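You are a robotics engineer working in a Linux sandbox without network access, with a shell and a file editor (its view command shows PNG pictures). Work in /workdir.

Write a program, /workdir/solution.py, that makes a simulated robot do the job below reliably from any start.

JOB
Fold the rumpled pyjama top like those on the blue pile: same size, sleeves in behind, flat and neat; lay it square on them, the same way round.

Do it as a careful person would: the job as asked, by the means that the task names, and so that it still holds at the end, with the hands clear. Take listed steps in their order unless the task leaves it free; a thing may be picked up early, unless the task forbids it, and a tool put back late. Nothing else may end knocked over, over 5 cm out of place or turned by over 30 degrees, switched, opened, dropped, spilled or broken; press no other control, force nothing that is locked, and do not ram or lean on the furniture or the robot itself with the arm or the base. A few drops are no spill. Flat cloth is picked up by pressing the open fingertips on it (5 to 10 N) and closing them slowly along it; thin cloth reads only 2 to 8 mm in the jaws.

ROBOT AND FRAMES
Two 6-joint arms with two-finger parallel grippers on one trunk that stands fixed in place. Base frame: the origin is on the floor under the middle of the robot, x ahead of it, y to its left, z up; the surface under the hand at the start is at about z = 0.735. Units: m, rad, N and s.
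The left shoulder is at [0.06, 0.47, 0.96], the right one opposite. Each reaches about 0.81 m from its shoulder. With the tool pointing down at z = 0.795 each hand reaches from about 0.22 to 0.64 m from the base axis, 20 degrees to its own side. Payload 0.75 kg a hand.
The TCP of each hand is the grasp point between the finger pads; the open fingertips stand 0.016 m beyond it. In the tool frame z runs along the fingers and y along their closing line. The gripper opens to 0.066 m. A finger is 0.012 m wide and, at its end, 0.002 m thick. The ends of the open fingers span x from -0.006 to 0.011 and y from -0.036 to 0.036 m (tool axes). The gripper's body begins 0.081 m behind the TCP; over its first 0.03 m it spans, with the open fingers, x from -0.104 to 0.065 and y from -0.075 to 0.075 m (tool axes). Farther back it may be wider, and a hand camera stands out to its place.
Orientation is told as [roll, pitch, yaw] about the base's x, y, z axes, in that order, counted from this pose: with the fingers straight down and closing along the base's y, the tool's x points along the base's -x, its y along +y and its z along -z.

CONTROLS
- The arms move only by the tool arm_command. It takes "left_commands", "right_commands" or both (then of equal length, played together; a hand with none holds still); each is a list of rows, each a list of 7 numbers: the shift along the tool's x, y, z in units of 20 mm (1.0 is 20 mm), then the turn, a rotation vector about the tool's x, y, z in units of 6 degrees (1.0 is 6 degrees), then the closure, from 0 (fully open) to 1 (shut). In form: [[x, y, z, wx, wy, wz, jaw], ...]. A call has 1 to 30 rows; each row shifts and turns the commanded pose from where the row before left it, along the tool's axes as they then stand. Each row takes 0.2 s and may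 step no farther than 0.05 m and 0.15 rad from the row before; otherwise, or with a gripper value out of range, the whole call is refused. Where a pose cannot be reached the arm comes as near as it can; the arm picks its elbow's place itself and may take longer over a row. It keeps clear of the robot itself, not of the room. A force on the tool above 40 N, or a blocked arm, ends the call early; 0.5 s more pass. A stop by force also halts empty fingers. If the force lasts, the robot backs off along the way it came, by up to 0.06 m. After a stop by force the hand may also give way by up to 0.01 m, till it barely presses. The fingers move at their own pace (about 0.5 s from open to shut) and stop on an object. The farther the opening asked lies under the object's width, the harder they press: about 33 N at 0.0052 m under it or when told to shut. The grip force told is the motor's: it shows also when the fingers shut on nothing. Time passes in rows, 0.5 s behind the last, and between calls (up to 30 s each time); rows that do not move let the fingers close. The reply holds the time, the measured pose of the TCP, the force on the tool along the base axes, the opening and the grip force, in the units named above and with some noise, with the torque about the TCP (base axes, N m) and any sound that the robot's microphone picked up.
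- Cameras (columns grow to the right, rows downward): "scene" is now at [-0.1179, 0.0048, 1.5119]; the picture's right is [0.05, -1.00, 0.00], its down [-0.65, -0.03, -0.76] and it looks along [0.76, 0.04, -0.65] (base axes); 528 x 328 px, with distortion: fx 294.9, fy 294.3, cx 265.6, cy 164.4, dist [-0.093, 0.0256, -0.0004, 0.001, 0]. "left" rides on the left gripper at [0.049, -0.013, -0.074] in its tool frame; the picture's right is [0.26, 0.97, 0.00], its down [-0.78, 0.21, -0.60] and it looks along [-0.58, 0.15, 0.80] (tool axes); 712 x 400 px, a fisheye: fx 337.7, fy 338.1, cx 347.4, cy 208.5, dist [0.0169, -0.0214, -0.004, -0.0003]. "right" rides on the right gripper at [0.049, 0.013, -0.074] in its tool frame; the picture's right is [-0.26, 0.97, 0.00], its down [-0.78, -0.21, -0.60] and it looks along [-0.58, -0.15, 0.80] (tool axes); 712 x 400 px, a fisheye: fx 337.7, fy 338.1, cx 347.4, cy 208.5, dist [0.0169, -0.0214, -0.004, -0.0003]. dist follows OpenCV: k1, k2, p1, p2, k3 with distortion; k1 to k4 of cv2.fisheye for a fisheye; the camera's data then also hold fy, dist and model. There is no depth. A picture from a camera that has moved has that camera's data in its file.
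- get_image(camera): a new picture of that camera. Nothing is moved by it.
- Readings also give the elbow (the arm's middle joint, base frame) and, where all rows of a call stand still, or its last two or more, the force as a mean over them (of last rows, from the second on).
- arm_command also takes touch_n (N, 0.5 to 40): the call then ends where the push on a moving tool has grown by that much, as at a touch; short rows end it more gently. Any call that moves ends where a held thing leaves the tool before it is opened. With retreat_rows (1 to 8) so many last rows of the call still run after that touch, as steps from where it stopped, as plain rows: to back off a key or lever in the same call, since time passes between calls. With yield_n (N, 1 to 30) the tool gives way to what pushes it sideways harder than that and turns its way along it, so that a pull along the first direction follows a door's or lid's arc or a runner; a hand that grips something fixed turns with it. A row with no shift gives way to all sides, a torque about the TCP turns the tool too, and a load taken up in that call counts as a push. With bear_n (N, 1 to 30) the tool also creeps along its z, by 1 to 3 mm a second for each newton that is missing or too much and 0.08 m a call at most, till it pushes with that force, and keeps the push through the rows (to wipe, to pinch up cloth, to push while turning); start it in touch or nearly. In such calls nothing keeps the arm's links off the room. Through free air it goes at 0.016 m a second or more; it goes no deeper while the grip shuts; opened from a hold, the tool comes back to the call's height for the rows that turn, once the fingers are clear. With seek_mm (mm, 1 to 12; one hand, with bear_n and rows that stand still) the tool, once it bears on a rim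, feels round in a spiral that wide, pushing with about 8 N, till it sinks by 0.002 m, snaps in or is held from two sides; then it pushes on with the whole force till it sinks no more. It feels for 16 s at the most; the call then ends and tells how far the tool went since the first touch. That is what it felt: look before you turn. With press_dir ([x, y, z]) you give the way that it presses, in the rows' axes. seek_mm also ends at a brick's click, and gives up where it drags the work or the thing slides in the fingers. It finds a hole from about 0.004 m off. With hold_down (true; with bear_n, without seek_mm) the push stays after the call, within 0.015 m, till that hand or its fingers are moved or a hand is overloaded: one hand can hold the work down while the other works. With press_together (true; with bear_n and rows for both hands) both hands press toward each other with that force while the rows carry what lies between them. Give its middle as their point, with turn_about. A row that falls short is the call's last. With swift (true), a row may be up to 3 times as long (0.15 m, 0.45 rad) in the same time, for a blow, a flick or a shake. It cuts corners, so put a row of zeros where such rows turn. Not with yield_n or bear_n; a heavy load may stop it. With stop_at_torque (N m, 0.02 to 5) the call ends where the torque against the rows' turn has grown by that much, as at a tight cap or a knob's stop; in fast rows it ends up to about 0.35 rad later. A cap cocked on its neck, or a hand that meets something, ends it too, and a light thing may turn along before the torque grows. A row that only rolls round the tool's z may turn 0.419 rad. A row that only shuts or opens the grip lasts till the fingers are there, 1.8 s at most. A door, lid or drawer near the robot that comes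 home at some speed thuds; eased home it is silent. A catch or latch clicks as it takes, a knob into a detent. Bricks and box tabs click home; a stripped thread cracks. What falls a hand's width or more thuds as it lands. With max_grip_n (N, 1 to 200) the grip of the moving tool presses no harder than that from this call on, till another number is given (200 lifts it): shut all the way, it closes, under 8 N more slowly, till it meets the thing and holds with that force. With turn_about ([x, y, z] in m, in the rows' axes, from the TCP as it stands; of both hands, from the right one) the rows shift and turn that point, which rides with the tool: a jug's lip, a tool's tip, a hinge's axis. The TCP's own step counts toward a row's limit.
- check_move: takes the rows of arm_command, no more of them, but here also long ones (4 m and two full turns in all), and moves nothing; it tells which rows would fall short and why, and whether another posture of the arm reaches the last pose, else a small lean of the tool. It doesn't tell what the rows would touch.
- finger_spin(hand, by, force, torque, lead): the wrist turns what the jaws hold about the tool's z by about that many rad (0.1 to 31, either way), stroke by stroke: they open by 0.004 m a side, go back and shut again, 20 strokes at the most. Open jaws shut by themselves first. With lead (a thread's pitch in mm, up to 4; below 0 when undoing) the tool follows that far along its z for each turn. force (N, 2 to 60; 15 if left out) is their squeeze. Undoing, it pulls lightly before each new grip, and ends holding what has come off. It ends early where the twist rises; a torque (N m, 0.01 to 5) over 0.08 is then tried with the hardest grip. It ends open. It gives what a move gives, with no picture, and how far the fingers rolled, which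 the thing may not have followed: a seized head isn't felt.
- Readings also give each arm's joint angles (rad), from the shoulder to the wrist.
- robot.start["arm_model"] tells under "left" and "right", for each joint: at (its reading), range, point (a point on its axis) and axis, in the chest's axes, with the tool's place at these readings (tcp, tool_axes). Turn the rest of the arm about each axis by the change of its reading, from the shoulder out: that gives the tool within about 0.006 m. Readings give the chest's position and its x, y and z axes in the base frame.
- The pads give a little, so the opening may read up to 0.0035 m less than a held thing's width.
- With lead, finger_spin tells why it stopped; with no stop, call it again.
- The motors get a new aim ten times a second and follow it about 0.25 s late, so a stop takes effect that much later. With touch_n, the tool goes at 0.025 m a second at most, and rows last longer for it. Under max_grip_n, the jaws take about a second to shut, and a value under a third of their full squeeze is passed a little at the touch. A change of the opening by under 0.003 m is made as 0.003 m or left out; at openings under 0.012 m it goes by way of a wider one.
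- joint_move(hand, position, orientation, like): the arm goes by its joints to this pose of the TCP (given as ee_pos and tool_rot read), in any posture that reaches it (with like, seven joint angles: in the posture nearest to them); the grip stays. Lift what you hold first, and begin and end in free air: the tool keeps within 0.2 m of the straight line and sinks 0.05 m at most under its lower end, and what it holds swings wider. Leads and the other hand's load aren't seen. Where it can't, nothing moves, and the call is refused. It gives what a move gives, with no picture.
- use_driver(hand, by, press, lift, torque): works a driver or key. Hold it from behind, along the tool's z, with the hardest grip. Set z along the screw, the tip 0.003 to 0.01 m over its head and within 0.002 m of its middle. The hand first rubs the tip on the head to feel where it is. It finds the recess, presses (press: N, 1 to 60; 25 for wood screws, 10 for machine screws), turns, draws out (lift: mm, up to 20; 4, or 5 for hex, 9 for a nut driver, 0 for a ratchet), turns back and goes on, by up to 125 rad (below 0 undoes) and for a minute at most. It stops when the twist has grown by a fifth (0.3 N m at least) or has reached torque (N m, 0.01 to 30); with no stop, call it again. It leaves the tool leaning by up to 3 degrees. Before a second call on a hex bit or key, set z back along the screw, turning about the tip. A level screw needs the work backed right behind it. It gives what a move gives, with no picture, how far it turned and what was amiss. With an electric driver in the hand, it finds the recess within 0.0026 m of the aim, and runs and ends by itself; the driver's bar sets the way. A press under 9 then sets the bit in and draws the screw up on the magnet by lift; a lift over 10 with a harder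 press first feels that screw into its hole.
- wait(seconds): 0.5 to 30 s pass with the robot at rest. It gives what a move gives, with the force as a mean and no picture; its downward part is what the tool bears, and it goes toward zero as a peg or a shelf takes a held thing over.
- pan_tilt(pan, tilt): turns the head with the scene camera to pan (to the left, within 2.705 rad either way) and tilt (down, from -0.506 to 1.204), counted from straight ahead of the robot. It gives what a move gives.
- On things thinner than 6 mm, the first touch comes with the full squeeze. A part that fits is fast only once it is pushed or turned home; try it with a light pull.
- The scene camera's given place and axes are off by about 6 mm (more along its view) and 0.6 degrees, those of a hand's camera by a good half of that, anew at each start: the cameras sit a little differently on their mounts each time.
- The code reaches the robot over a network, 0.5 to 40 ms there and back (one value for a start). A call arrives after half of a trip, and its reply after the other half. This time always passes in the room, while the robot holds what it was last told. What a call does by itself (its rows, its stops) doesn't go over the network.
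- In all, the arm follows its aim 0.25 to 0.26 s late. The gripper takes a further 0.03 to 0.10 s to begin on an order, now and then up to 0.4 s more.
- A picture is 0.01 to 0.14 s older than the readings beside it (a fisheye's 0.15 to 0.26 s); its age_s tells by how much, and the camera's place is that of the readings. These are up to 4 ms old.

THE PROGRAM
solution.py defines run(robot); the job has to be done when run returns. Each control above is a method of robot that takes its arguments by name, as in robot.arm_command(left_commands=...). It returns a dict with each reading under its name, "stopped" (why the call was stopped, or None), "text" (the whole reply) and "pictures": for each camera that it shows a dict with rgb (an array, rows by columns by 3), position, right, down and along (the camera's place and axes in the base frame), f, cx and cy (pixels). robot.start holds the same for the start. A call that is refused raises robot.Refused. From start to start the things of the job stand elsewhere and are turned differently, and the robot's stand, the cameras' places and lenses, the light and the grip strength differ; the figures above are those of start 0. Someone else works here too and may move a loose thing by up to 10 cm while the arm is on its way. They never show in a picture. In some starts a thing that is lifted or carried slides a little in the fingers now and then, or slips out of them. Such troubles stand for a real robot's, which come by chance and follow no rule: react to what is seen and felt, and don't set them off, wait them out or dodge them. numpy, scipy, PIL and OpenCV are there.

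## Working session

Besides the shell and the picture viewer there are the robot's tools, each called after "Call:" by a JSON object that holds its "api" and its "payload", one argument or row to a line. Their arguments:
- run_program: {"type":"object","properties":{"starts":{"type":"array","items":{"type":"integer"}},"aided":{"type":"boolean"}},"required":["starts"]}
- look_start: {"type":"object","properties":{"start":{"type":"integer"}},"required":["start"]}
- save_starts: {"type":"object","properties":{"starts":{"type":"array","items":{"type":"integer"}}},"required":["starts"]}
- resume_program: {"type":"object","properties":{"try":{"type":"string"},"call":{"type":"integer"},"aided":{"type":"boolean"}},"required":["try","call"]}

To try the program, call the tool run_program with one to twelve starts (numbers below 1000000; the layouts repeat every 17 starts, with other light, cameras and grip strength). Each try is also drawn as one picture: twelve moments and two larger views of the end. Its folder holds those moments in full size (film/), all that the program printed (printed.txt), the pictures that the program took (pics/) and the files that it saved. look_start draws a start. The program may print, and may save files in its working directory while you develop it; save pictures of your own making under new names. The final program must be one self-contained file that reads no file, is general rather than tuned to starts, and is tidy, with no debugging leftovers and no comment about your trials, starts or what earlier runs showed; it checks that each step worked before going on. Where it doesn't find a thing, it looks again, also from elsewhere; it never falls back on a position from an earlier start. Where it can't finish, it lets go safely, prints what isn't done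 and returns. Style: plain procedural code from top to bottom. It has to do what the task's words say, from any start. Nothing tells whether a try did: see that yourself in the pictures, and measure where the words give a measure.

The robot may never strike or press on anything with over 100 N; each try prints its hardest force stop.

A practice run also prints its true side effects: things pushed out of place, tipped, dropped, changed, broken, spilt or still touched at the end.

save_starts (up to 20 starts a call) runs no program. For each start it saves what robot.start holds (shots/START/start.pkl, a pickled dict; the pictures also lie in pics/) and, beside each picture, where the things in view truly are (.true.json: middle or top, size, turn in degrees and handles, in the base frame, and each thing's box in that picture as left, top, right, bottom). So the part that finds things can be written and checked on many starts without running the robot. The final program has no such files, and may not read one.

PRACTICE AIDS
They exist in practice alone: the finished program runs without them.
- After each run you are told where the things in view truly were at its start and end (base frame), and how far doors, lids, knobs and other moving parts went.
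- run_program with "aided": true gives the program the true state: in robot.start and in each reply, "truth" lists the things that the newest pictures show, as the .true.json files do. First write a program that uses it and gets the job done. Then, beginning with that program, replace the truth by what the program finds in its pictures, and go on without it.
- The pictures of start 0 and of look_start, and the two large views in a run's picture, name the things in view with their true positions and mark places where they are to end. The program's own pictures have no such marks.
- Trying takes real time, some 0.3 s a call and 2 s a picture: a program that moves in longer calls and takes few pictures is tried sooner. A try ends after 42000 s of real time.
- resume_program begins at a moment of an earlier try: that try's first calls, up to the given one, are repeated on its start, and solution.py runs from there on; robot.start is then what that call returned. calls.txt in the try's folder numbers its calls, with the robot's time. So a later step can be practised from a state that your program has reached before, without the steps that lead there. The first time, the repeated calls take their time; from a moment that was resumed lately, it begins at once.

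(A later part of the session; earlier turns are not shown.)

```bash
cd /workdir/dev; cat p5_fold.py p6_pile.py p8_begin.py
```

```text
# ---------------------------------------------------------------- folding

HEM_SHORT = 0.01        # of the nape, where the hem is laid
HEM_INSET, SHOULDER_INSET = 0.026, 0.042
SIDE_INSET = 0.022
OPENING = 0.05


def inside_corner(mask, start, end, aside, from_end, from_side):
    """The spot that lies so far within the cloth's outline toward the headings `end` and `aside`."""
    spot = start + (way_out(mask, start, aside) - from_side) * direction(aside)
    return spot + (way_out(mask, spot, end) - from_end) * direction(end)


def fold_line_grips(view, fit):
    """Grips at both ends of the far fold line; where the hem is not spread, its far corner serves for that end."""
    mask, across = view["mask"], fit["angle"] + np.pi / 2
    grips = {"right": plan_grip("right", on_top(fit, (FOLD_LINE, -SHOULDER_INSET)), across, OPENING, 1.5)}
    if fit["shows"]["hem", FAR] > 0.6:
        spot = inside_corner(mask, on_top(fit, (0.08, 0.04 - LENGTH)), fit["angle"] + np.pi, across, HEM_INSET, BODY - FOLD_LINE)
        grips["left"] = plan_grip("left", spot, across, OPENING, 1.5)
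    else:
        corner = on_top(fit, (BODY, -LENGTH))
        tip, inner = tip_of(mask & (np.linalg.norm(MAP_XY - corner, axis=-1) < 0.09), unit(corner - fit["nape"]), 0.05)
        grips["left"] = plan_edge_grip("left", tip + 0.032 * unit(inner - tip), heading(tip - inner), 0.042, 1.5)
    return grips


def crosswise_hold(grips):
    """A function for the poses that stretch a pinched line across the free part of the table."""
    gap = np.linalg.norm(grips["left"]["spot"] - grips["right"]["spot"]) + 0.016
    hem_y = min(state["lane"][1] - 0.036, 0.14)
    ys = {"left": hem_y, "right": hem_y - gap}
    course = heading(grips["left"]["spot"] - grips["right"]["spot"]) - np.pi / 2
    yaws = {hand: grip["yaw"] - course for hand, grip in grips.items()}

    def hold(way, height, pitch):
        return {hand: tip_pose(hand, (state["edge"] + way, ys[hand]), height, yaws[hand], (pitch, 0.0)) for hand in HANDS}
    return hold


def turn_over(view, fit):
    """Lift the top by one fold line and draw it onto the table: it lies turned over, with that side folded onto it."""
    grips = fold_line_grips(view, fit)
    if not pinch(grips, view):
        return False
    hold = crosswise_hold(grips)
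    follow({hand: grip_pose(hand, grip, 0.1) for hand, grip in grips.items()}, hold(0.27, 0.46, 0.9), rest=2)
    if not all(holding(hand) for hand in HANDS):
        put_down()
        return True
    note_view()
    follow(hold(0.42, 0.37, 1.1), hold(0.33, 0.25, 0.9), hold(0.095, 0.045, 0.42), hold(0.045, 0.018, 0.3))
    let_go()
    return True


def fold_side(view, fit):
    """Fold the open side over the back, by its sleeve and its corner of the hem."""
    mask, out = view["mask"], fit["angle"] + np.pi / 2
    outward = direction(out)
    hem = inside_corner(mask, on_top(fit, (0.1, 0.03 - LENGTH)), fit["angle"] + np.pi, out, 0.02, 0.038)
    sleeve = on_top(fit, (0.18, -0.104))
    sleeve += (way_out(mask, sleeve, out) - 0.032) * outward
    grips = {"left": plan_edge_grip("left", hem, out, OPENING, 0.6), "right": plan_edge_grip("right", sleeve, out - 0.25, OPENING, 0.6)}
    radius = {"left": way_out(mask, hem, out + np.pi) - PILE_SIZE[1] + 0.004,
              "right": way_out(mask, sleeve, out + np.pi) - PILE_SIZE[1] - 0.005}
    note('radius', radius)
    if not pinch(grips, view):
        return False

    def over(share, rise, height, lean):
        return {hand: tip_pose(hand, grip["spot"] - share * (2 * radius[hand] + 0.02) * outward, rise * (radius[hand] + 0.025) + height,
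                               grip["yaw"], (1 - lean) * grip["lean"] + 0.5 * lean * outward) for hand, grip in grips.items()}
    follow(over(0.05, 0.45, 0.035, 0.0), over(0.45, 0.7, 0.03, 0.4), over(0.8, 0.3, 0.025, 0.9), over(1.0, 0.0, 0.02, 1.0), step=0.025)
    settle(HANDS)
    note_view(HANDS)
    let_go(0.05)
    return True


def fold_hem_over(view, fit):
    """Lift the hem by its corners, which draws the collar within reach, and lay it on the shoulders."""
    mask, along, end = view["mask"], direction(fit["angle"]), fit["angle"] + np.pi
    middle, grips, depths = on_top(fit, (0.0, 0.04 - LENGTH)), {}, {"left": 0.038, "right": 0.029}
    for hand, slant, from_side in (("left", 0.0, SIDE_INSET), ("right", 0.78, 0.036)):
        inner = inside_corner(mask, middle, end, end - SIDE[hand] * np.pi / 2, depths[hand], from_side)
        grips[hand] = plan_edge_grip(hand, inner, end + slant, OPENING, 0.5, dip=0.1)
    if not pinch(grips, view):
        return False

    def hold(spots, way, height, share):
        poses, lean = {}, {"left": 0.25, "right": 0.65 - 0.3 * share}       # the lean keeps the hands apart
        for hand, grip in grips.items():
            spot = spots[hand] + way * along
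            yaw = grip["yaw"] - 2 * share * wrap(heading(grip["out"]) - end)
            poses[hand] = tip_pose(hand, spot, height, yaw, (1 - share) * grip["lean"] + share * lean[hand] * direction(arm_heading(hand, spot)))
        return poses
    starts = {hand: grip["inner"] + grip["offset"] for hand, grip in grips.items()}
    follow(hold(starts, -0.02, 0.1, 0.2), hold(starts, -0.06, 0.215, 0.4), hold(starts, 0.07, 0.14, 0.6), step=0.035, rest=1)
    drawn = find_again(dict(view["pic"], rgb=picture("scene")["rgb"]), view, fit["nape"] - 0.02 * along, -0.145 * along, 70)
    if drawn is None:
        drawn = -0.145 * along
    hem_middle = in_top(fit, middle + (way_out(mask, middle, end - np.pi / 2) - way_out(mask, middle, end + np.pi / 2)) / 2 * direction(end - np.pi / 2))[0]
    offset = np.mean([grip["offset"] for grip in grips.values()], axis=0)
    goals = {hand: on_top(fit, (in_top(fit, grip["inner"])[0] - hem_middle + 0.006 * SIDE[hand], -HEM_SHORT - depths[hand])) + drawn + offset
             for hand, grip in grips.items()}
    note('drawn', drawn, goals)
    take_bearings(HANDS)
    follow(hold(goals, -0.03, 0.09, 0.9), hold(goals, 0.003, 0.05, 1.0), hold(goals, 0.003, 0.027, 1.0), step=0.03)
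    settle(HANDS)
    note_view(HANDS)
    wipe_off({"left": along, "right": direction(fit["angle"] - 0.5)})
    return True


# ---------------------------------------------------------------- onto the pile

HALF_LENGTH = 0.209     # of the folded top if its hem lies on the nape
PRINT_BACK = 0.05       # from the middle of a folded top to its print


def find_packet(mask, near_angle):
    """The rectangle around the folded top: its middle, its heading, its size and how well the top fills it."""
    cloth = MAP_XY[mask]
    boxes = []
    for angle in near_angle + np.radians(np.arange(-40, 41)):
        ends = np.percentile(np.stack(box_coordinates(0.0, angle, cloth)), [1, 99], axis=1)
        size = (ends[1] - ends[0]) / 0.98
        middle = ends.mean(axis=0) @ np.stack([direction(angle), direction(angle + np.pi / 2)])
        boxes.append({"centre": middle, "angle": angle, "size": size, "fill": len(cloth) * CELL ** 2 / size.prod()})
    return max(boxes, key=lambda box: box["fill"])


def print_centre(pic, box, z):
    """The middle of the pale print on a folded top that lies at height z; None if it doesn't show."""
    near = box["centre"] - PRINT_BACK * direction(box["angle"])
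    grid = np.stack(np.meshgrid(*[np.arange(-100, 101) * 0.001] * 2, indexing="ij"), axis=-1)
    points = np.dstack([near + grid, np.full(grid.shape[:2], z)])
    blue, light = sample(pic, blueness(pic), points), sample(pic, hues(pic)[2], points)
    if (blue > 0.7).mean() < 0.2:
        return None
    pale = (blue < 0.6) & (light > 1.15 * np.median(light[blue > 0.7]))
    labels, _ = ndimage.label(pale)
    pale &= ~np.isin(labels, np.hstack([labels[0], labels[-1], labels[:, 0], labels[:, -1]]))
    if pale.sum() < 700:
        return None
    corners = cv2.minAreaRect(np.argwhere(largest(ndimage.binary_closing(pale, iterations=4))).astype(np.float32))
    return near + (np.array(corners[0]) - 100) * 0.001


def still_there(box, z):
    """Whether a folded top still lies where it was seen, as far as the arm leaves it in view."""
    pic = picture("scene")
    along, across = box_coordinates(box["centre"], box["angle"])
    rim = (np.abs(beyond_folded_top(along, across) + 0.027) < 0.007) & (np.hypot(along + PRINT_BACK, across) > 0.065)
    rim &= sample(pic, lit_pixels(pic), map_points(z)) > 0.9
    bare = sample(pic, blueness(pic), map_points(z))[rim] < 0.25
    note('bare', bare.sum(), len(bare))
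    return bare.sum() <= 0.12 * len(bare)


def out_of_place(box, goal, distance, angle):
    return np.linalg.norm(box["centre"] - goal["centre"]) > distance or abs(wrap(box["angle"] - goal["angle"])) > angle


def slide(hand, box, top, goal):
    """Press the open fingertips on the middle of a flat thing and move it over the table; False if it has gone."""
    spot, turn = box["centre"], wrap(goal["angle"] - box["angle"])
    way = goal["centre"] - spot + 0.016 * unit(goal["centre"] - spot)       # the hand and the thing lag behind
    turn += 0.1 * np.tanh(turn / 0.1)
    yaw = (arm_heading(hand, spot) + arm_heading(hand, spot + way) - turn) / 2

    def pose(share, height):
        return (*tip_pose(hand, spot + share * way, top - TABLE_Z + height, yaw + share * turn, (0.0, 0.0)), 0.0)
    follow({hand: pose(0.0, 0.1)}, {hand: pose(0.0, 0.012)})
    found = still_there(box, top)
    if found:
        count = int(max(np.linalg.norm(way) / 0.02, abs(turn) / 0.09)) + 1
        shares = np.append(np.zeros(5), np.linspace(0, 1, min(count + 1, 25)))
        play({hand: [pose(share, 0.012) for share in shares]}, bear_n=14.0)
    rise([hand], 0.11)
    return found


def slide_pile(goal):
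    moved = slide("left", state["pile"], pile_top(), goal)
    if moved:
        state["home"] = state["home"] or state["pile"]
        state["pile"] = goal
    return moved


def return_pile():
    """Slide the pile back to where it stood; True if it is seen there."""
    for _ in range(4):
        park()
        seen = locate_pile(table_picture())
        if not state["home"] or not out_of_place(state["pile"], state["home"], 0.03, 0.3):
            state["home"] = None
            return seen
        slide_pile(state["home"])
    park()
    return False


def pile_outline(pic):
    """How far the pile, with what lies on it, reaches from its middle to the left, to the right and toward the collar."""
    pile = state["pile"]
    mask = ndimage.binary_opening(cloth_map(pic, PILE_TOP + THICKNESS / 2)[0], np.ones((3, 3)))
    labels, _ = ndimage.label(mask)
    mask = labels == labels.flat[np.linalg.norm(MAP_XY - pile["centre"], axis=-1).argmin()]
    sides = [[way_out(mask, pile["centre"] + along * direction(pile["angle"]), pile["angle"] + side * np.pi / 2)
              for along in np.linspace(-0.09, 0.09, 7)] for side in (1, -1)]
    end = [way_out(mask, pile["centre"] + across * direction(pile["angle"] + np.pi / 2), pile["angle"])
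           for across in np.linspace(-0.075, 0.075, 7)]
    return np.array([*sides, end])


def lay_on_pile(view, packet):
    """Lift the folded top by both corners of its open end and lay it on the pile, its front up."""
    mask, end, grips = view["mask"], packet["angle"], {}
    middle = packet["centre"] + 0.06 * direction(end)
    depth = np.clip(2 * (packet["size"][0] - HALF_LENGTH) + 0.02, 0.044, 0.054)     # as far as to the hem
    opening = min(depth + 0.014, FULL_OPENING)
    for hand in HANDS:
        inner = inside_corner(mask, middle, end, end - SIDE[hand] * np.pi / 2, depth, SIDE_INSET + 0.004)
        grips[hand] = plan_edge_grip(hand, inner, end, opening, 0.3, SIDE[hand] * np.pi / 2, dip=0.26)
    if not pinch(grips, view, BOTH_HALVES, BOTH_HALVES):
        return False
    pile, bare = state["pile"], pile_outline(view["pic"])
    if not still_there(pile, PILE_TOP):
        let_go()
        return False
    note_view(HANDS)
    held = {hand: box_coordinates(packet["centre"], end, grip["inner"]) for hand, grip in grips.items()}
    hanging = packet["size"][0] / 2 + np.mean([along for along, _ in held.values()])

    pivot = pile["centre"] + (hanging - packet["size"][0] / 2) * direction(pile["angle"])

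    def over_pile(angle, way, height, upright):
        poses = {}
        for hand, grip in grips.items():
            along, across = held[hand]
            along += packet["size"][0] / 2 - hanging
            spot = (pivot + grip["offset"] + (way + (1 - upright) * along) * direction(angle)
                    - (across - 0.003 * SIDE[hand]) * direction(angle + np.pi / 2))
            poses[hand] = tip_pose(hand, spot, PILE_TOP - TABLE_Z + height + upright * along, grip["yaw"] + wrap(angle - end - np.pi),
                                   0.05 * direction(arm_heading(hand, spot)))
        return poses
    follow(*[{hand: grip_pose(hand, grip, height, -way * direction(end)) for hand, grip in grips.items()}
             for way, height in ((0.02, 0.08), (0.08, hanging + 0.1))], step=0.035)
    angle, arc = pile["angle"], [(0.005 - hanging, hanging + 0.005, 1.0), (-0.13, 0.145, 0.8), (-0.035, 0.05, 0.2)]
    for attempt in range(3):
        if all(holding(hand) for hand in HANDS):
            follow(*[over_pile(angle, *step) for step in arc[::-1] if attempt],
                   over_pile(angle, 0.01 - hanging, hanging + 0.05, 1.0), step=0.03, rest=2)
        if not all(holding(hand) for hand in HANDS):
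            put_down()
            return False
        settle(HANDS)
        note_view()
        follow(*[over_pile(angle, *step) for step in arc], over_pile(angle, -0.006, 0.022, 0.0), step=0.025)
        settle(HANDS)
        left, right = np.maximum(pile_outline(picture("scene")) - bare, 0)[:2, :3].mean(axis=1)
        note('over', left, right)
        if abs(left - right) < 0.013:
            break
        angle += np.clip((left - right) / 0.22, -0.15, 0.15)
    wipe_off({hand: direction(angle) for hand in HANDS})
    return True


def stroke_collar(height):
    """Draw the open fingertips lightly over the collar, which tends to stay rolled back."""
    pile = state["pile"]

    def pose(along, above):
        return (*tip_pose("left", pile["centre"] + along * direction(pile["angle"]), PILE_TOP - TABLE_Z + above, pile["angle"], (0.0, 0.0)), 0.0)
    follow({"left": pose(0.02, 0.08)}, {"left": pose(0.02, height + 0.012)})
    take_bearings(["left"])
    follow({"left": pose(0.04, height)}, {"left": pose(0.125, height - 0.006)}, step=0.014)
    rise(["left"], 0.08)


def lies_square(pile_print):
    """Whether the top on the pile shows its print over the pile's own, and nothing of it sticks out."""
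    park()
    pic, pile = table_picture(), state["pile"]
    spot = print_centre(pic, pile, pile_top())
    stray = cloth_map(pic, pile_top())[0] & ~pile_shadow(pic, pile, pile_top(), 0.018)
    stray = ndimage.binary_opening(stray, np.ones((3, 3))).sum() * CELL ** 2
    note('square', spot, pile_print, stray)
    return spot is not None and np.abs(box_coordinates(pile_print, pile["angle"], spot)).max() < 0.022 and stray < 0.0003


def take_off_pile():
    """Lift a badly laid top off the pile and put it down beside it."""
    for height in (0.007, 0.001):
        if grab("right", state["pile"]["centre"], PILE_TOP + height):
            follow({"right": (at(place("right"), 1.25), tilted(1.0))})
            put_down()
            state["stacked"] = False
            return True
    return False


# ---------------------------------------------------------------- the job

def begin(robot):
    state.clear()
    state.update(robot=robot, reading=robot.start, cast={}, aim={}, jaw={hand: 0.0 for hand in HANDS},
                 ways={hand: np.zeros(2) for hand in HANDS}, mount=np.zeros(6), sightings=[], pile=None, home=None, stacked=False)
    for hand in HANDS:
        aim_as_measured(hand)
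    for camera, pic in robot.start["pictures"].items():
        learn_table_colour(dict(pic, camera=camera))


def widths_along(view, fit):
    spots = on_top(fit, [(0.0, -way) for way in (0.05, 0.13, 0.21, 0.3, 0.39)])
    return np.array([sum(way_out(view["mask"], spot, fit["angle"] + side * np.pi / 2) for side in (NEAR, FAR)) for spot in spots])


def fold_sides():
    """Turn the spread top over till it lies face down with one side folded in, then fold in the other."""
    turned = False
    for _ in range(7):
        view = survey()
        if view is None:
            return None
        fit = fit_top(view["mask"], (NEAR,) if turned else (), COLLAR_RIGHT + 0.3 * (not turned))
        tell(fit)
        shows = fit["shows"]
        if shows["shoulder", FAR] < 0.6 or shows["sleeve", FAR] + shows["side", FAR] < 0.9:
            return None
        ready = turned and fit["score"] > 0.72 and fit["scale"][1] > 0.975 and min(shows.values()) > 0.65
        note('ready', ready, 'up', face_up(view, fit))
        if not ready or face_up(view, fit):
            turned = turn_over(view, fit) or turned
        elif fold_side(view, fit):
            return fit["angle"]
    return None


def fold_in_half(angle):
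    """Check the strip that the folded sides leave, and fold it in half; the heading of its collar, or None."""
    for _ in range(3):
        view = survey()
        if view is None:
            return None
        fit = fit_top(view["mask"], (NEAR, FAR), angle)
        widths = widths_along(view, fit)
        tell(fit); note('widths', widths)
        if fit["score"] < 0.7 or np.abs(widths - PILE_SIZE[1]).max() > 0.022:
            return None
        if fold_hem_over(view, fit):
            return fit["angle"]
    return None


def stack(angle):
    """Bring the folded top and the pile side by side, where both hands reach them, and lay the one on the other."""
    for _ in range(8):
        view = survey(0.014)
        if view is None:
            return False
        packet = find_packet(view["mask"], angle)
        if packet["fill"] < 0.88 or (np.abs(packet["size"] - PILE_SIZE) > [0.024, 0.022]).any():
            return False
        angle = packet["angle"]
        beside = {"centre": np.array([state["edge"] + 0.18, -0.14]), "angle": np.pi + 0.05}
        close = {"centre": np.array([state["edge"] + 0.135, 0.105]), "angle": 0.0}
        if out_of_place(packet, beside, 0.035, 0.25):
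            if slide("right", packet, TABLE_Z + 0.01, beside):
                angle = beside["angle"]
        elif out_of_place(state["pile"], close, 0.035, 0.25):
            slide_pile(close)
        else:
            state["print"] = print_centre(view["pic"], state["pile"], PILE_TOP)
            if state["print"] is not None and lay_on_pile(view, packet):
                state["stacked"] = True
                return True
    return False


def finish(angle):
    return angle is not None and stack(angle) and lies_square(state["print"])


def run(robot):
    begin(robot)
    done = False
    for attempt in range(V['attempts']):
        if state["stacked"] and not take_off_pile():
            break
        if state["home"]:
            return_pile()
        angle = fold_sides() if spread_heap() else None
        if angle is not None:
            angle = fold_in_half(angle)
        done = finish(angle)
        if done or state['reading']['t'] > V['time']:
            break
    back = return_pile()
    if not done:
        print("Not done: the top does not lie neatly folded on the pile.")
    if not back:
        print("Not done: the pile is not seen back in its place.")
```

```bash
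cd /workdir/dev; cat xr.py xt.py xv.py x13.py hooks.py; cat ev.sh; ls ../runs | tail -30
```

```text
def resume(robot, src=None, jaws=(0.0, 0.0)):
    state.clear()
    try:
        state.update(_pickle.load(open(f'/workdir/runs/{src}/state.pkl', 'rb')))
    except Exception as e:
        print('no state', e)
        state.update(cast={}, edge=0.25)
    state.update(robot=robot, reading=robot.start, aim={}, ways={h: np.zeros(2) for h in HANDS}, jaw=dict(zip(HANDS, jaws)))
    state.setdefault('home', None); state.setdefault('stacked', False)
    state.pop('head', None)
    for hand in HANDS:
        aim_as_measured(hand)
    if not state['cast']:
        for c in ('scene',) + HANDS: learn_table_colour(picture(c))
def corners():
    table_picture()
    return np.array(state['truth']['own_corners'])[:, :2]
def away(hands=HANDS):
    follow({h: (place(h) + 0.1 * UP, angles_of(h)) for h in hands}, {h: (np.array([0.36, SIDE[h] * 0.36, 1.02]), tilted(0.2), 0.0) for h in hands})
def carry(goals, height):
    """fingertips to the spots at that height, keeping the tool's yaw"""
    leg = {}
    for h, spot in goals.items():
        closing = heading(tool_axes(h, *state['aim'][h])[:, 1])
        ang = pinch_angles(h, spot, closing, angles_of(h)[2])
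        if ang is None: ang = angles_of(h)
        leg[h] = (over(h, spot, ang, height), ang)
    return leg


TRACE = ['pick_heap', 'lowest_from_hand', 'find_lowest', 'take_lowest', 'sleeve_hand', 'spread_heap', 'find_again', 'pinch', 'find_packet', 'turn_over', 'fold_side', 'fold_hem_over', 'lay_on_pile', 'slide', 'return_pile']
def note_view(hands=()):
    picture('scene')
    for h in hands: picture(h)
def tell(fit):
    note('fit', f"{fit['score']:.2f}", fit['nape'], round(np.degrees(fit['angle'])), fit['scale'], ' '.join(f'{k[0][:3]}{k[1]}:{v:.1f}' for k, v in sorted(fit['shows'].items())), 'lane', np.array(state['lane']), 'mount', state['mount'])
import os as _os
def ticket(variants):
    for k in range(100):
        try:
            _os.mkdir(f'/tmp/tickets/{k}'); break
        except FileExistsError: pass
        except Exception as e:
            print('ticket', e); k = 0; break
    print('variant', k, variants[k % len(variants)])
    return variants[k % len(variants)]
V = dict(src='032_start0')


def side_view():
    follow({'right': (np.array([0.43, -0.13, 0.92]), tilted(1.0), 0.0)}, {'right': (np.array([0.43, -0.11, 0.82]), tilted(1.0), 0.0)}, rest=1)
    picture('right')
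def run(robot):
    resume(robot, V['src'])
    state.update(stacked=False, pile=dict(centre=np.array([0.38, 0.1]), angle=0.0))
    if not stack(np.pi): return
    follow({'left': parked('left')}); side_view(); picture('scene')
    stroke_collar(0.02)
    picture('right'); park(); lies_square(state['print'])
    note('outline', pile_outline(picture('scene')))


# ======== dev hooks
import time as _time, pickle as _pickle
_LOG = open('log.txt', 'w')
_T0 = _time.time()
np.set_printoptions(precision=3, suppress=True, linewidth=220)
def note(*a):
    print(f"{state['reading']['t']:6.1f} {_time.time()-_T0:5.0f}", *a, file=_LOG, flush=True)
def _short(v):
    if isinstance(v, np.ndarray): return str(v) if v.size < 10 else f'<{v.shape}>'
    if isinstance(v, dict): return '<pic>' if 'rgb' in v else '{' + ', '.join(f'{k}:{_short(x)}' for k, x in v.items()) + '}'
    if isinstance(v, (list, tuple)): return '(' + ', '.join(_short(x) for x in v[:8]) + ')'
    if isinstance(v, (float, np.floating)): return f'{v:.3f}'
    return str(v)
def _trace(name):
    f = globals()[name]
    def g(*a, **k):
        r = f(*a, **k)
        note('<', name, _short(a)[:150], '->', _short(r)[:400])
        return r
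    globals()[name] = g
class _Spy:
    def __init__(self, robot): self.robot, self.start, self.Refused, self.n = robot, robot.start, robot.Refused, 0
    def __getattr__(self, name):
        def call(**k):
            r = getattr(self.robot, name)(**k); self.n += 1
            if name == 'get_image':
                T = [t for t in r.get('truth', []) if 'rumpled py' in t['name']]
                if T: state['truth'] = T[0]
                P = [t for t in r.get('truth', []) if t['name'].startswith('folded py')]
                if P: state['true_pile'] = P
                import glob, os
                last = sorted(glob.glob('pics/*' + k['camera'] + '.png'))[-1:]
                note(f'  #{self.n} pic', [os.path.basename(x)[:-4] for x in last], *([T[0].get('own_corners'), T[0].get('neck'), T[0].get('lies_open')] if T else []), *(['pile'] + [(*t['centre'], t['yaw'] + 90) for t in P] if k['camera'] == 'scene' else []))
            elif name == 'arm_command':
                s = ''
                for h in HANDS:
                    if h + '_commands' in k:
                        p = np.array(r[h + '_ee_pos'])
                        s += f" {h[0]}{p} e{np.round((p - state['aim'][h][0]) * 1000)} F{np.round(r[h + '_contact_force'])} w{r[h + '_width'] * 1000:.1f} q4={r[h + '_joint angles'][4]:.1f}"
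                extra = [l for l in r['text'].split('\n') if not l.startswith(('left_', 'right_', 'chest', 'head', 't:', 'left joints', 'right joints', 'stops so'))]
                state['reading'] = r
                note(f'  #{self.n}', len(next(v for q, v in k.items() if 'commands' in q)), s, *(['!!'] + extra if extra else []))
            return r
        return call
_run = run
def run(robot):
    for n in TRACE: _trace(n)
    try:
        _run(_Spy(robot))
    except Exception:
        import traceback
        note(traceback.format_exc()); print('EXC', traceback.format_exc().splitlines()[-1][:150])
    finally:
        _pickle.dump({k: v for k, v in state.items() if k != 'robot'}, open('state.pkl', 'wb'))
#!/bin/bash
# ev.sh RUN [START...] : events only
r=$(printf %03d $1); shift; ds="$@"; [ -z "$ds" ] && ds=$(ls -d /workdir/runs/${r}_start* | sed 's/.*start//')
for s in $ds; do echo "== $s"; grep -E "< (take_lowest|sleeve_hand|spread_heap|pinch|find_packet|turn_over|fold_|lay_on|slide|return_pile)| fit |ready|widths|square|hanging|!!|Trace|Error|bare|drawn" /workdir/runs/${r}_start$s/log.txt | sed -E 's/^ *([0-9]+)\.[0-9] +[0-9]+/\1/; s/< (\w+) .*-> /\1=/; s/ lane.*//; s/ (hem|nec|sho|sid|sle)-?1:1.0//g; s/#[0-9]+ [0-9]+ .*!!/!!/; s/\[ */[/g; s/  */ /g; s/True/T/g; s/False/F/g; s/np.float64//g; s/take_lowest/tl/; s/\{left.*//' | grep -v -E "pinch=T|(turn_over|fold_side|fold_hem_over|slide|lay_on_pile|spread_heap)=T|sleeve_hand" | cut -c1-${W:-130} | tr '\n' '|'; echo; done
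021_start10
022_start10
023_start10
024_start10
025_start10
026_start10
027_start10
028_start0
028_start13
028_start2
028_start4
028_start5
028_start7
029_start10
030_start1
030_start3
030_start6
030_start7
030_start8
030_start9
031_start1
031_start4
031_start6
031_start9
032_start0
032_start13
032_start2
032_start5
032_start7
032_start8
```

Call:
{"api": "resume_program", "payload": {
  "try": "032_start0",
  "call": 146,
  "aided": true
}}

```text
start 0: the program ran to its end; ended at 308 s after 43 calls; force stops 0; side effects: pj pile was pushed out of place; picture: runs/033_start0/film.png
truly, at the start (base frame, m): rumpled pyjama top middle [0.494, 0.036, 0.757], its own corners (two of the hem, then the upper outer ends) [[0.439, 0.031, 0.738], [0.5, 0.04, 0.737], [0.504, -0.034, 0.736], [0.492, 0.159, 0.737]], the middle of its top edge [0.549, 0.053, 0.737], 22% lying open; folded pyjama top middle [0.391, 0.321, 0.766], turned -93.0 degrees; folded pyjama top middle [0.401, 0.321, 0.745], turned -95.0 degrees; slatted drainer middle [0.32, -0.355, 0.744], turned 0.0 degrees
truly, at the end (base frame, m): rumpled pyjama top middle [0.375, 0.089, 0.795], its own corners (two of the hem, then the upper outer ends) [[0.448, 0.141, 0.792], [0.489, 0.014, 0.793], [0.379, 0.105, 0.796], [0.337, 0.088, 0.785]], the middle of its top edge [0.465, 0.104, 0.783], 27% lying open; pink soap middle [0.32, -0.47, 0.747], turned 0.0 degrees; soap dish middle [0.32, -0.595, 0.75], turned 0.0 degrees; slatted drainer middle [0.32, -0.355, 0.744], turned 0.0 degrees; soap lid middle [0.32, -0.72, 0.759], turned 0.0 degrees
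```

```bash
cd /workdir/dev; cut -c1-260 ../runs/033_start0/log.txt; ls ../runs/033_start0/pics; cat two.py
```

```text
 245.5  1682   #2 pic ['179_scene'] [[0.364, -0.098, 0.758], [0.343, -0.224, 0.754], [0.429, -0.12, 0.749], [0.4, -0.183, 0.74]] [0.33, -0.127, 0.737] 0.3 pile
 245.5  1682 pile {'score': np.float32(1.1559365), 'centre': array([0.384, 0.1  ]), 'angle': np.float64(0.0)}
 245.5  1683 < find_packet (<(380, 581)>, 3.142) -> {centre:[ 0.437 -0.137], angle:3.142, size:[0.218 0.198], fill:0.978}
 250.3  1686   #3 18  l[ 0.347 -0.061  0.795] e[ 4. -0. -0.] F[ 2. -5.  5.] w57.0 q4=-0.3 r[ 0.352 -0.223  0.791] e[-4. -2. -5.] F[2. 2. 5.] w57.0 q4=-0.4
 250.3  1687   #4 pic ['181_left'] [[0.364, -0.098, 0.758], [0.343, -0.224, 0.754], [0.429, -0.12, 0.749], [0.4, -0.183, 0.74]] [0.33, -0.127, 0.737] 0.3
 250.3  1687 < find_again (<pic>, {pic:<pic>, mask:<(380, 581)>, print:<(380, 581)>, hidden:<(380, 581)>, z:0.743}, [ 0.347 -0.064]) -> [-0.006 -0.001]
 250.3  1688   #5 pic ['182_right'] [[0.364, -0.098, 0.758], [0.343, -0.224, 0.754], [0.429, -0.12, 0.749], [0.4, -0.183, 0.74]] [0.33, -0.127, 0.737] 0.3
 250.3  1688 < find_again (<pic>, {pic:<pic>, mask:<(380, 581)>, print:<(380, 581)>, hidden:<(380, 581)>, z:0.743}, [ 0.361 -0.218]) -> [-0.001 -0.016]
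 252.0  1701   #6 4  l[ 0.338 -0.056  0.76 ] e[2. 4. 3.] F[ 2. -1.  8.] w57.0 q4=-0.3 r[ 0.354 -0.238  0.76 ] e[1. 1. 2.] F[1. 1. 6.] w57.0 q4=-0.4
 255.2  1752   #7 11  l[ 0.339 -0.06   0.755] e[ 3. -0.  6.] F[-9. 19. 13.] w7.0 q4=-0.3 r[ 0.357 -0.236  0.753] e[4. 2. 3.] F[-6. -4. 18.] w3.2 q4=-0.5
 256.0  1764   #8 1  r[ 0.359 -0.237  0.754] e[ 5.  2. -3.] F[ 7.  6. -6.] w15.0 q4=-0.5
 257.4  1786   #9 4  r[ 0.357 -0.239  0.759] e[ 4. -1.  2.] F[-10.  -5.  28.] w58.2 q4=-0.4
 260.6  1838   #10 11  r[ 0.357 -0.237  0.753] e[3. 1. 3.] F[-7. -5. 16.] w3.5 q4=-0.5
 261.6  1854   #11 1  l[ 0.345 -0.059  0.757] e[ 9. -0.  1.] F[  6. -10.  12.] w32.3 q4=-0.3 r[ 0.365 -0.237  0.756] e[12.  1.  3.] F[ 7.  0. 12.] w31.7 q4=-0.5
 262.8  1871   #12 3  l[ 0.336 -0.06   0.839] e[ 1. -0. -7.] F[-2.  3. -6.] w33.0 q4=-0.3 r[ 0.362 -0.236  0.841] e[ 9.  2. -2.] F[-1.  0. -8.] w33.3 q4=-0.3
 262.8  1871 < pinch ({left:{spot:[ 0.341 -0.065], yaw:1.571, lean:[ 0.26 -0.04], out:[-1.  0.], dip:0.260, opening:0.058, cost:0.002, inner:[ 0.376 -0.064], offset:[-0.00 -> False
 262.8  1871 < lay_on_pile ({pic:<pic>, mask:<(380, 581)>, print:<(380, 581)>, hidden:<(380, 581)>, z:0.743}, {centre:[ 0.437 -0.137], angle:3.142, size:[0.218 0.198], fill:0.97 -> False
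 266.5  1875   #13 16  l[0.243 0.5   1.026] e[ 3.  0. -4.] F[ 2. -2. -8.] w64.0 q4=-0.0 r[ 0.248 -0.5    1.033] e[8. 0. 3.] F[ 2.  1. -6.] w65.9 q4=0.0
 266.5  1875   #14 pic ['192_scene'] [[0.361, -0.092, 0.748], [0.352, -0.22, 0.745], [0.427, -0.116, 0.75], [0.396, -0.18, 0.74]] [0.329, -0.122, 0.737] 0.3 pile
 266.5  1876 pile {'score': np.float32(1.150641), 'centre': array([0.38, 0.1 ]), 'angle': np.float64(0.0)}
 266.5  1876 < find_packet (<(380, 581)>, 3.142) -> {centre:[ 0.434 -0.135], angle:3.054, size:[0.215 0.199], fill:0.967}
 271.3  1879   #15 18  l[ 0.351 -0.05   0.792] e[-2.  3. -4.] F[ 4. -5.  4.] w58.2 q4=-0.2 r[ 0.345 -0.21   0.788] e[-5. -1. -7.] F[0. 0. 5.] w58.9 q4=-0.4
 271.3  1880   #16 pic ['194_left'] [[0.361, -0.092, 0.748], [0.352, -0.22, 0.745], [0.427, -0.116, 0.75], [0.396, -0.18, 0.74]] [0.329, -0.122, 0.737] 0.3
 271.3  1880 < find_again (<pic>, {pic:<pic>, mask:<(380, 581)>, print:<(380, 581)>, hidden:<(380, 581)>, z:0.743}, [ 0.357 -0.056]) -> [-0.006 -0.002]
 271.3  1880   #17 pic ['195_right'] [[0.361, -0.092, 0.748], [0.352, -0.22, 0.745], [0.427, -0.116, 0.75], [0.396, -0.18, 0.74]] [0.329, -0.122, 0.737] 0.3
 271.3  1881 < find_again (<pic>, {pic:<pic>, mask:<(380, 581)>, print:<(380, 581)>, hidden:<(380, 581)>, z:0.743}, [ 0.355 -0.207]) -> [-0.002 -0.008]
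 272.8  1887   #18 3  l[ 0.346 -0.051  0.76 ] e[0. 1. 2.] F[-5. 10.  7.] w58.2 q4=-0.2 r[ 0.345 -0.218  0.759] e[-1.  1.  2.] F[-2. -3. 14.] w59.2 q4=-0.4
 276.0  1920   #19 11  l[ 0.348 -0.058  0.756] e[ 2. -5.  6.] F[ 0. -2. 11.] w7.7 q4=-0.3 r[ 0.35  -0.216  0.758] e[4. 3. 8.] F[ 2.  1. 16.] w8.0 q4=-0.5
 276.0  1920 < pinch ({left:{spot:[ 0.352 -0.061], yaw:1.484, lean:[ 0.259 -0.023], out:[-0.996  0.087], dip:0.260, opening:0.058, cost:0.000, inner:[ 0.386 -0.058], offse -> True
 276.0  1922   #20 pic ['198_scene'] [[0.352, -0.095, 0.745], [0.349, -0.218, 0.745], [0.417, -0.118, 0.75], [0.384, -0.18, 0.74]] [0.327, -0.127, 0.744] 0.28 pile (0.398, 0.098, 0.766, -2.0) (0.409, 0.099, 0.745, -5.0)
 276.0  1922 bare 0 1336
 276.0  1924   #21 pic ['199_scene'] [[0.352, -0.095, 0.745], [0.349, -0.218, 0.745], [0.417, -0.118, 0.75], [0.384, -0.18, 0.74]] [0.327, -0.127, 0.744] 0.28 pile (0.398, 0.098, 0.766, -2.0) (0.409, 0.099, 0.745, -5.0)
 276.0  1925   #22 pic ['200_left'] [[0.352, -0.095, 0.745], [0.349, -0.218, 0.745], [0.417, -0.118, 0.75], [0.384, -0.18, 0.74]] [0.327, -0.127, 0.744] 0.28
 276.0  1926   #23 pic ['201_right'] [[0.352, -0.095, 0.745], [0.349, -0.218, 0.745], [0.417, -0.118, 0.75], [0.384, -0.18, 0.74]] [0.327, -0.127, 0.744] 0.28
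 278.9  1966   #24 10  l[ 0.424 -0.064  0.993] e[ -1.  -4. -11.] F[-0.  1. -6.] w3.8 q4=-0.3 r[ 0.432 -0.219  1.004] e[ 3.  4. -3.] F[-9. -7. -4.] w7.4 q4=-0.2
 281.9  2009   #25 12  l[0.277 0.175 0.997] e[ 1. -2. -8.] F[  7. -11.   1.] w4.2 q4=0.0 r[0.287 0.01  0.992] e[ 7.  2. -3.] F[ -7. -17.  -6.] w7.4 q4=0.0
 282.6  2022   #26 1  l[0.276 0.176 1.005] e[ 0. -0. -0.] F[-1. -1. -9.] w4.2 q4=0.0 r[0.278 0.007 0.993] e[-2. -1. -2.] F[10. 21.  4.] w7.4 q4=0.0
 282.6  2023   #27 pic ['205_scene'] [[0.278, 0.137, 0.976], [0.277, 0.002, 0.977], [0.294, 0.112, 0.906], [0.281, 0.078, 0.88]] [0.268, 0.1, 0.994] 0.1 pile (0.398, 0.098, 0.766, -2.0) (0.409, 0.099, 0.745, -5.0)
 285.9  2089   #28 12  l[0.421 0.174 0.814] e[-1. -3. -1.] F[-13.   8.   3.] w4.2 q4=0.0 r[0.408 0.013 0.815] e[-7.  5. -0.] F[-15. -19.   2.] w7.7 q4=0.0
 286.7  2106   #29 1  l[0.423 0.176 0.814] e[ 1. -1. -1.] F[ 8. -8. -2.] w4.2 q4=0.0 r[0.411 0.007 0.808] e[-4. -1. -7.] F[12. 21.  1.] w7.4 q4=0.0
 286.7  2107   #30 pic ['208_scene'] [[0.426, 0.139, 0.795], [0.409, 0.001, 0.793], [0.356, 0.112, 0.792], [0.318, 0.101, 0.788]] [0.42, 0.098, 0.808] 0.22 pile (0.399, 0.098, 0.766, -2.0) (0.409, 0.099, 0.745, -5.0)
 286.7  2107 over 0.020000000000000018 0.013333333333333345
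 288.4  2139   #31 5  l[0.462 0.177 0.814] e[ 0.  1. -1.] F[-14.  10.   2.] w16.0 q4=0.0 r[0.455 0.004 0.811] e[-0. -3. -4.] F[ -9. -10.   2.] w15.7 q4=0.0
 289.8  2160   #32 4  l[0.464 0.177 0.915] e[2. 1. 1.] F[-2.  1. -7.] w16.0 q4=0.0 r[0.458 0.004 0.912] e[ 3. -3. -2.] F[ 0.  0. -7.] w15.4 q4=0.0
 289.8  2160 < lay_on_pile ({pic:<pic>, mask:<(380, 581)>, print:<(380, 581)>, hidden:<(380, 581)>, z:0.743}, {centre:[ 0.434 -0.135], angle:3.054, size:[0.215 0.199], fill:0.96 -> True
 292.7  2166   #33 12  l[0.242 0.499 1.03 ] e[ 2. -1.  0.] F[8. 0. 5.] w65.9 q4=0.0
 297.9  2169   #34 23  r[ 0.431 -0.115  0.814] e[ 2. -5. -6.] F[-8. -8.  3.] w63.4 q4=0.0
 297.9  2170   #35 pic ['213_right'] [[0.448, 0.14, 0.792], [0.489, 0.014, 0.793], [0.379, 0.105, 0.796], [0.337, 0.089, 0.785]] [0.465, 0.104, 0.783] 0.27
 297.9  2171   #36 pic ['214_scene'] [[0.448, 0.14, 0.792], [0.489, 0.014, 0.793], [0.379, 0.105, 0.796], [0.337, 0.089, 0.785]] [0.465, 0.104, 0.783] 0.27 pile (0.399, 0.098, 0.766, -2.0) (0.409, 0.099, 0.745, -5.0)
 301.0  2175   #37 12  l[0.405 0.102 0.827] e[2. 2. 2.] F[ 4. -2.  5.] w65.9 q4=0.0
 303.3  2208   #38 9  l[0.506 0.099 0.806] e[-2. -1. -1.] F[-22.  18.   1.] w65.9 q4=0.0
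 304.5  2211   #39 3  l[0.507 0.098 0.884] e[-0. -2. -3.] F[-3.  2. -8.] w65.9 q4=0.0
 304.5  2212   #40 pic ['218_right'] [[0.448, 0.141, 0.792], [0.489, 0.014, 0.793], [0.379, 0.105, 0.796], [0.337, 0.088, 0.785]] [0.465, 0.104, 0.783] 0.27
 307.9  2214   #41 14  l[0.24  0.498 1.028] e[ 0. -2. -2.] F[ 8. -0.  4.] w65.9 q4=0.0 r[ 0.239 -0.502  1.032] e[-1. -2.  2.] F[ 3.  1. -6.] w63.4 q4=0.0
 307.9  2214   #42 pic ['220_scene'] [[0.448, 0.141, 0.792], [0.489, 0.014, 0.793], [0.379, 0.105, 0.796], [0.337, 0.088, 0.785]] [0.465, 0.104, 0.783] 0.27 pile
 307.9  2215 square [0.333 0.107] [0.334 0.101] 0.0
 307.9  2215   #43 pic ['221_scene'] [[0.448, 0.141, 0.792], [0.489, 0.014, 0.793], [0.379, 0.105, 0.796], [0.337, 0.088, 0.785]] [0.465, 0.104, 0.783] 0.27 pile
 307.9  2215 outline [[0.08  0.092 0.094 0.096 0.096 0.096 0.08 ]
 [0.086 0.114 0.11  0.104 0.104 0.11  0.11 ]
 [0.114 0.108 0.096 0.094 0.1   0.104 0.094]]
179_scene.json
179_scene.png
181_left.json
181_left.png
182_right.json
182_right.png
192_scene.json
192_scene.png
194_left.json
194_left.png
195_right.json
195_right.png
198_scene.json
198_scene.png
199_scene.json
199_scene.png
200_left.json
200_left.png
201_right.json
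201_right.png
205_scene.json
205_scene.png
208_scene.json
208_scene.png
213_right.json
213_right.png
214_scene.json
214_scene.png
218_right.json
218_right.png
220_scene.json
220_scene.png
221_scene.json
221_scene.png
# two.py RUN:START:n,n,n RUN:START:n,n ... : like look.py over several runs
exec(open('/workdir/dev/tst.py').read())
Z = int(os.environ.get('Z', 400)); C = eval(os.environ.get('C', '(0.42,-0.03)')); half = int(os.environ.get('H', 105)); ims = []
for arg in sys.argv[1:]:
    r, s, ns = arg.split(':'); run = f'/workdir/runs/{int(r):03d}_start{s}'
    for n in ns.split(','):
        f = glob.glob(f'{run}/pics/{int(n):03d}_*.png')[0] if n != 'L' else sorted(glob.glob(f'{run}/pics/*scene.png'), key=lambda x: int(os.path.basename(x).split('_')[0]))[-1]
        k = os.path.basename(f)[:-4]
        p = load(f); im = np.clip(p['rgb'] * min(2.2, 205 / np.percentile(p['rgb'], 85)), 0, 255).astype(np.uint8)
        if 'scene' in k:
            hv = int(half * 0.62); c = project(p, np.array([*C, 0.76])); x0, y0 = int(np.clip(c[0] - half, 0, 528 - 2 * half)), int(np.clip(c[1] - hv, 0, 328 - 2 * hv))
            sc = Z / (2 * half); im = cv2.resize(im[y0:y0 + 2 * hv, x0:x0 + 2 * half], None, fx=sc, fy=sc, interpolation=cv2.INTER_CUBIC)
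        else: im = cv2.resize(np.ascontiguousarray(im[::-1, ::-1][:, 33:679]), (Z, int(Z * 0.62)), interpolation=cv2.INTER_AREA)
        cv2.putText(im, f'{r}/{s} {k}', (3, 14), 0, 0.45, (255, 0, 0)); ims.append(im)
sheet(ims, int(os.environ.get('COLS', 4)))
```

```bash
cd /workdir/dev; C="(0.40,0.06)" H=70 Z=500 COLS=3 python3 two.py 33:0:179,205,208,213,214,218,220,200,201
```

```text
(930, 1500, 3)
```

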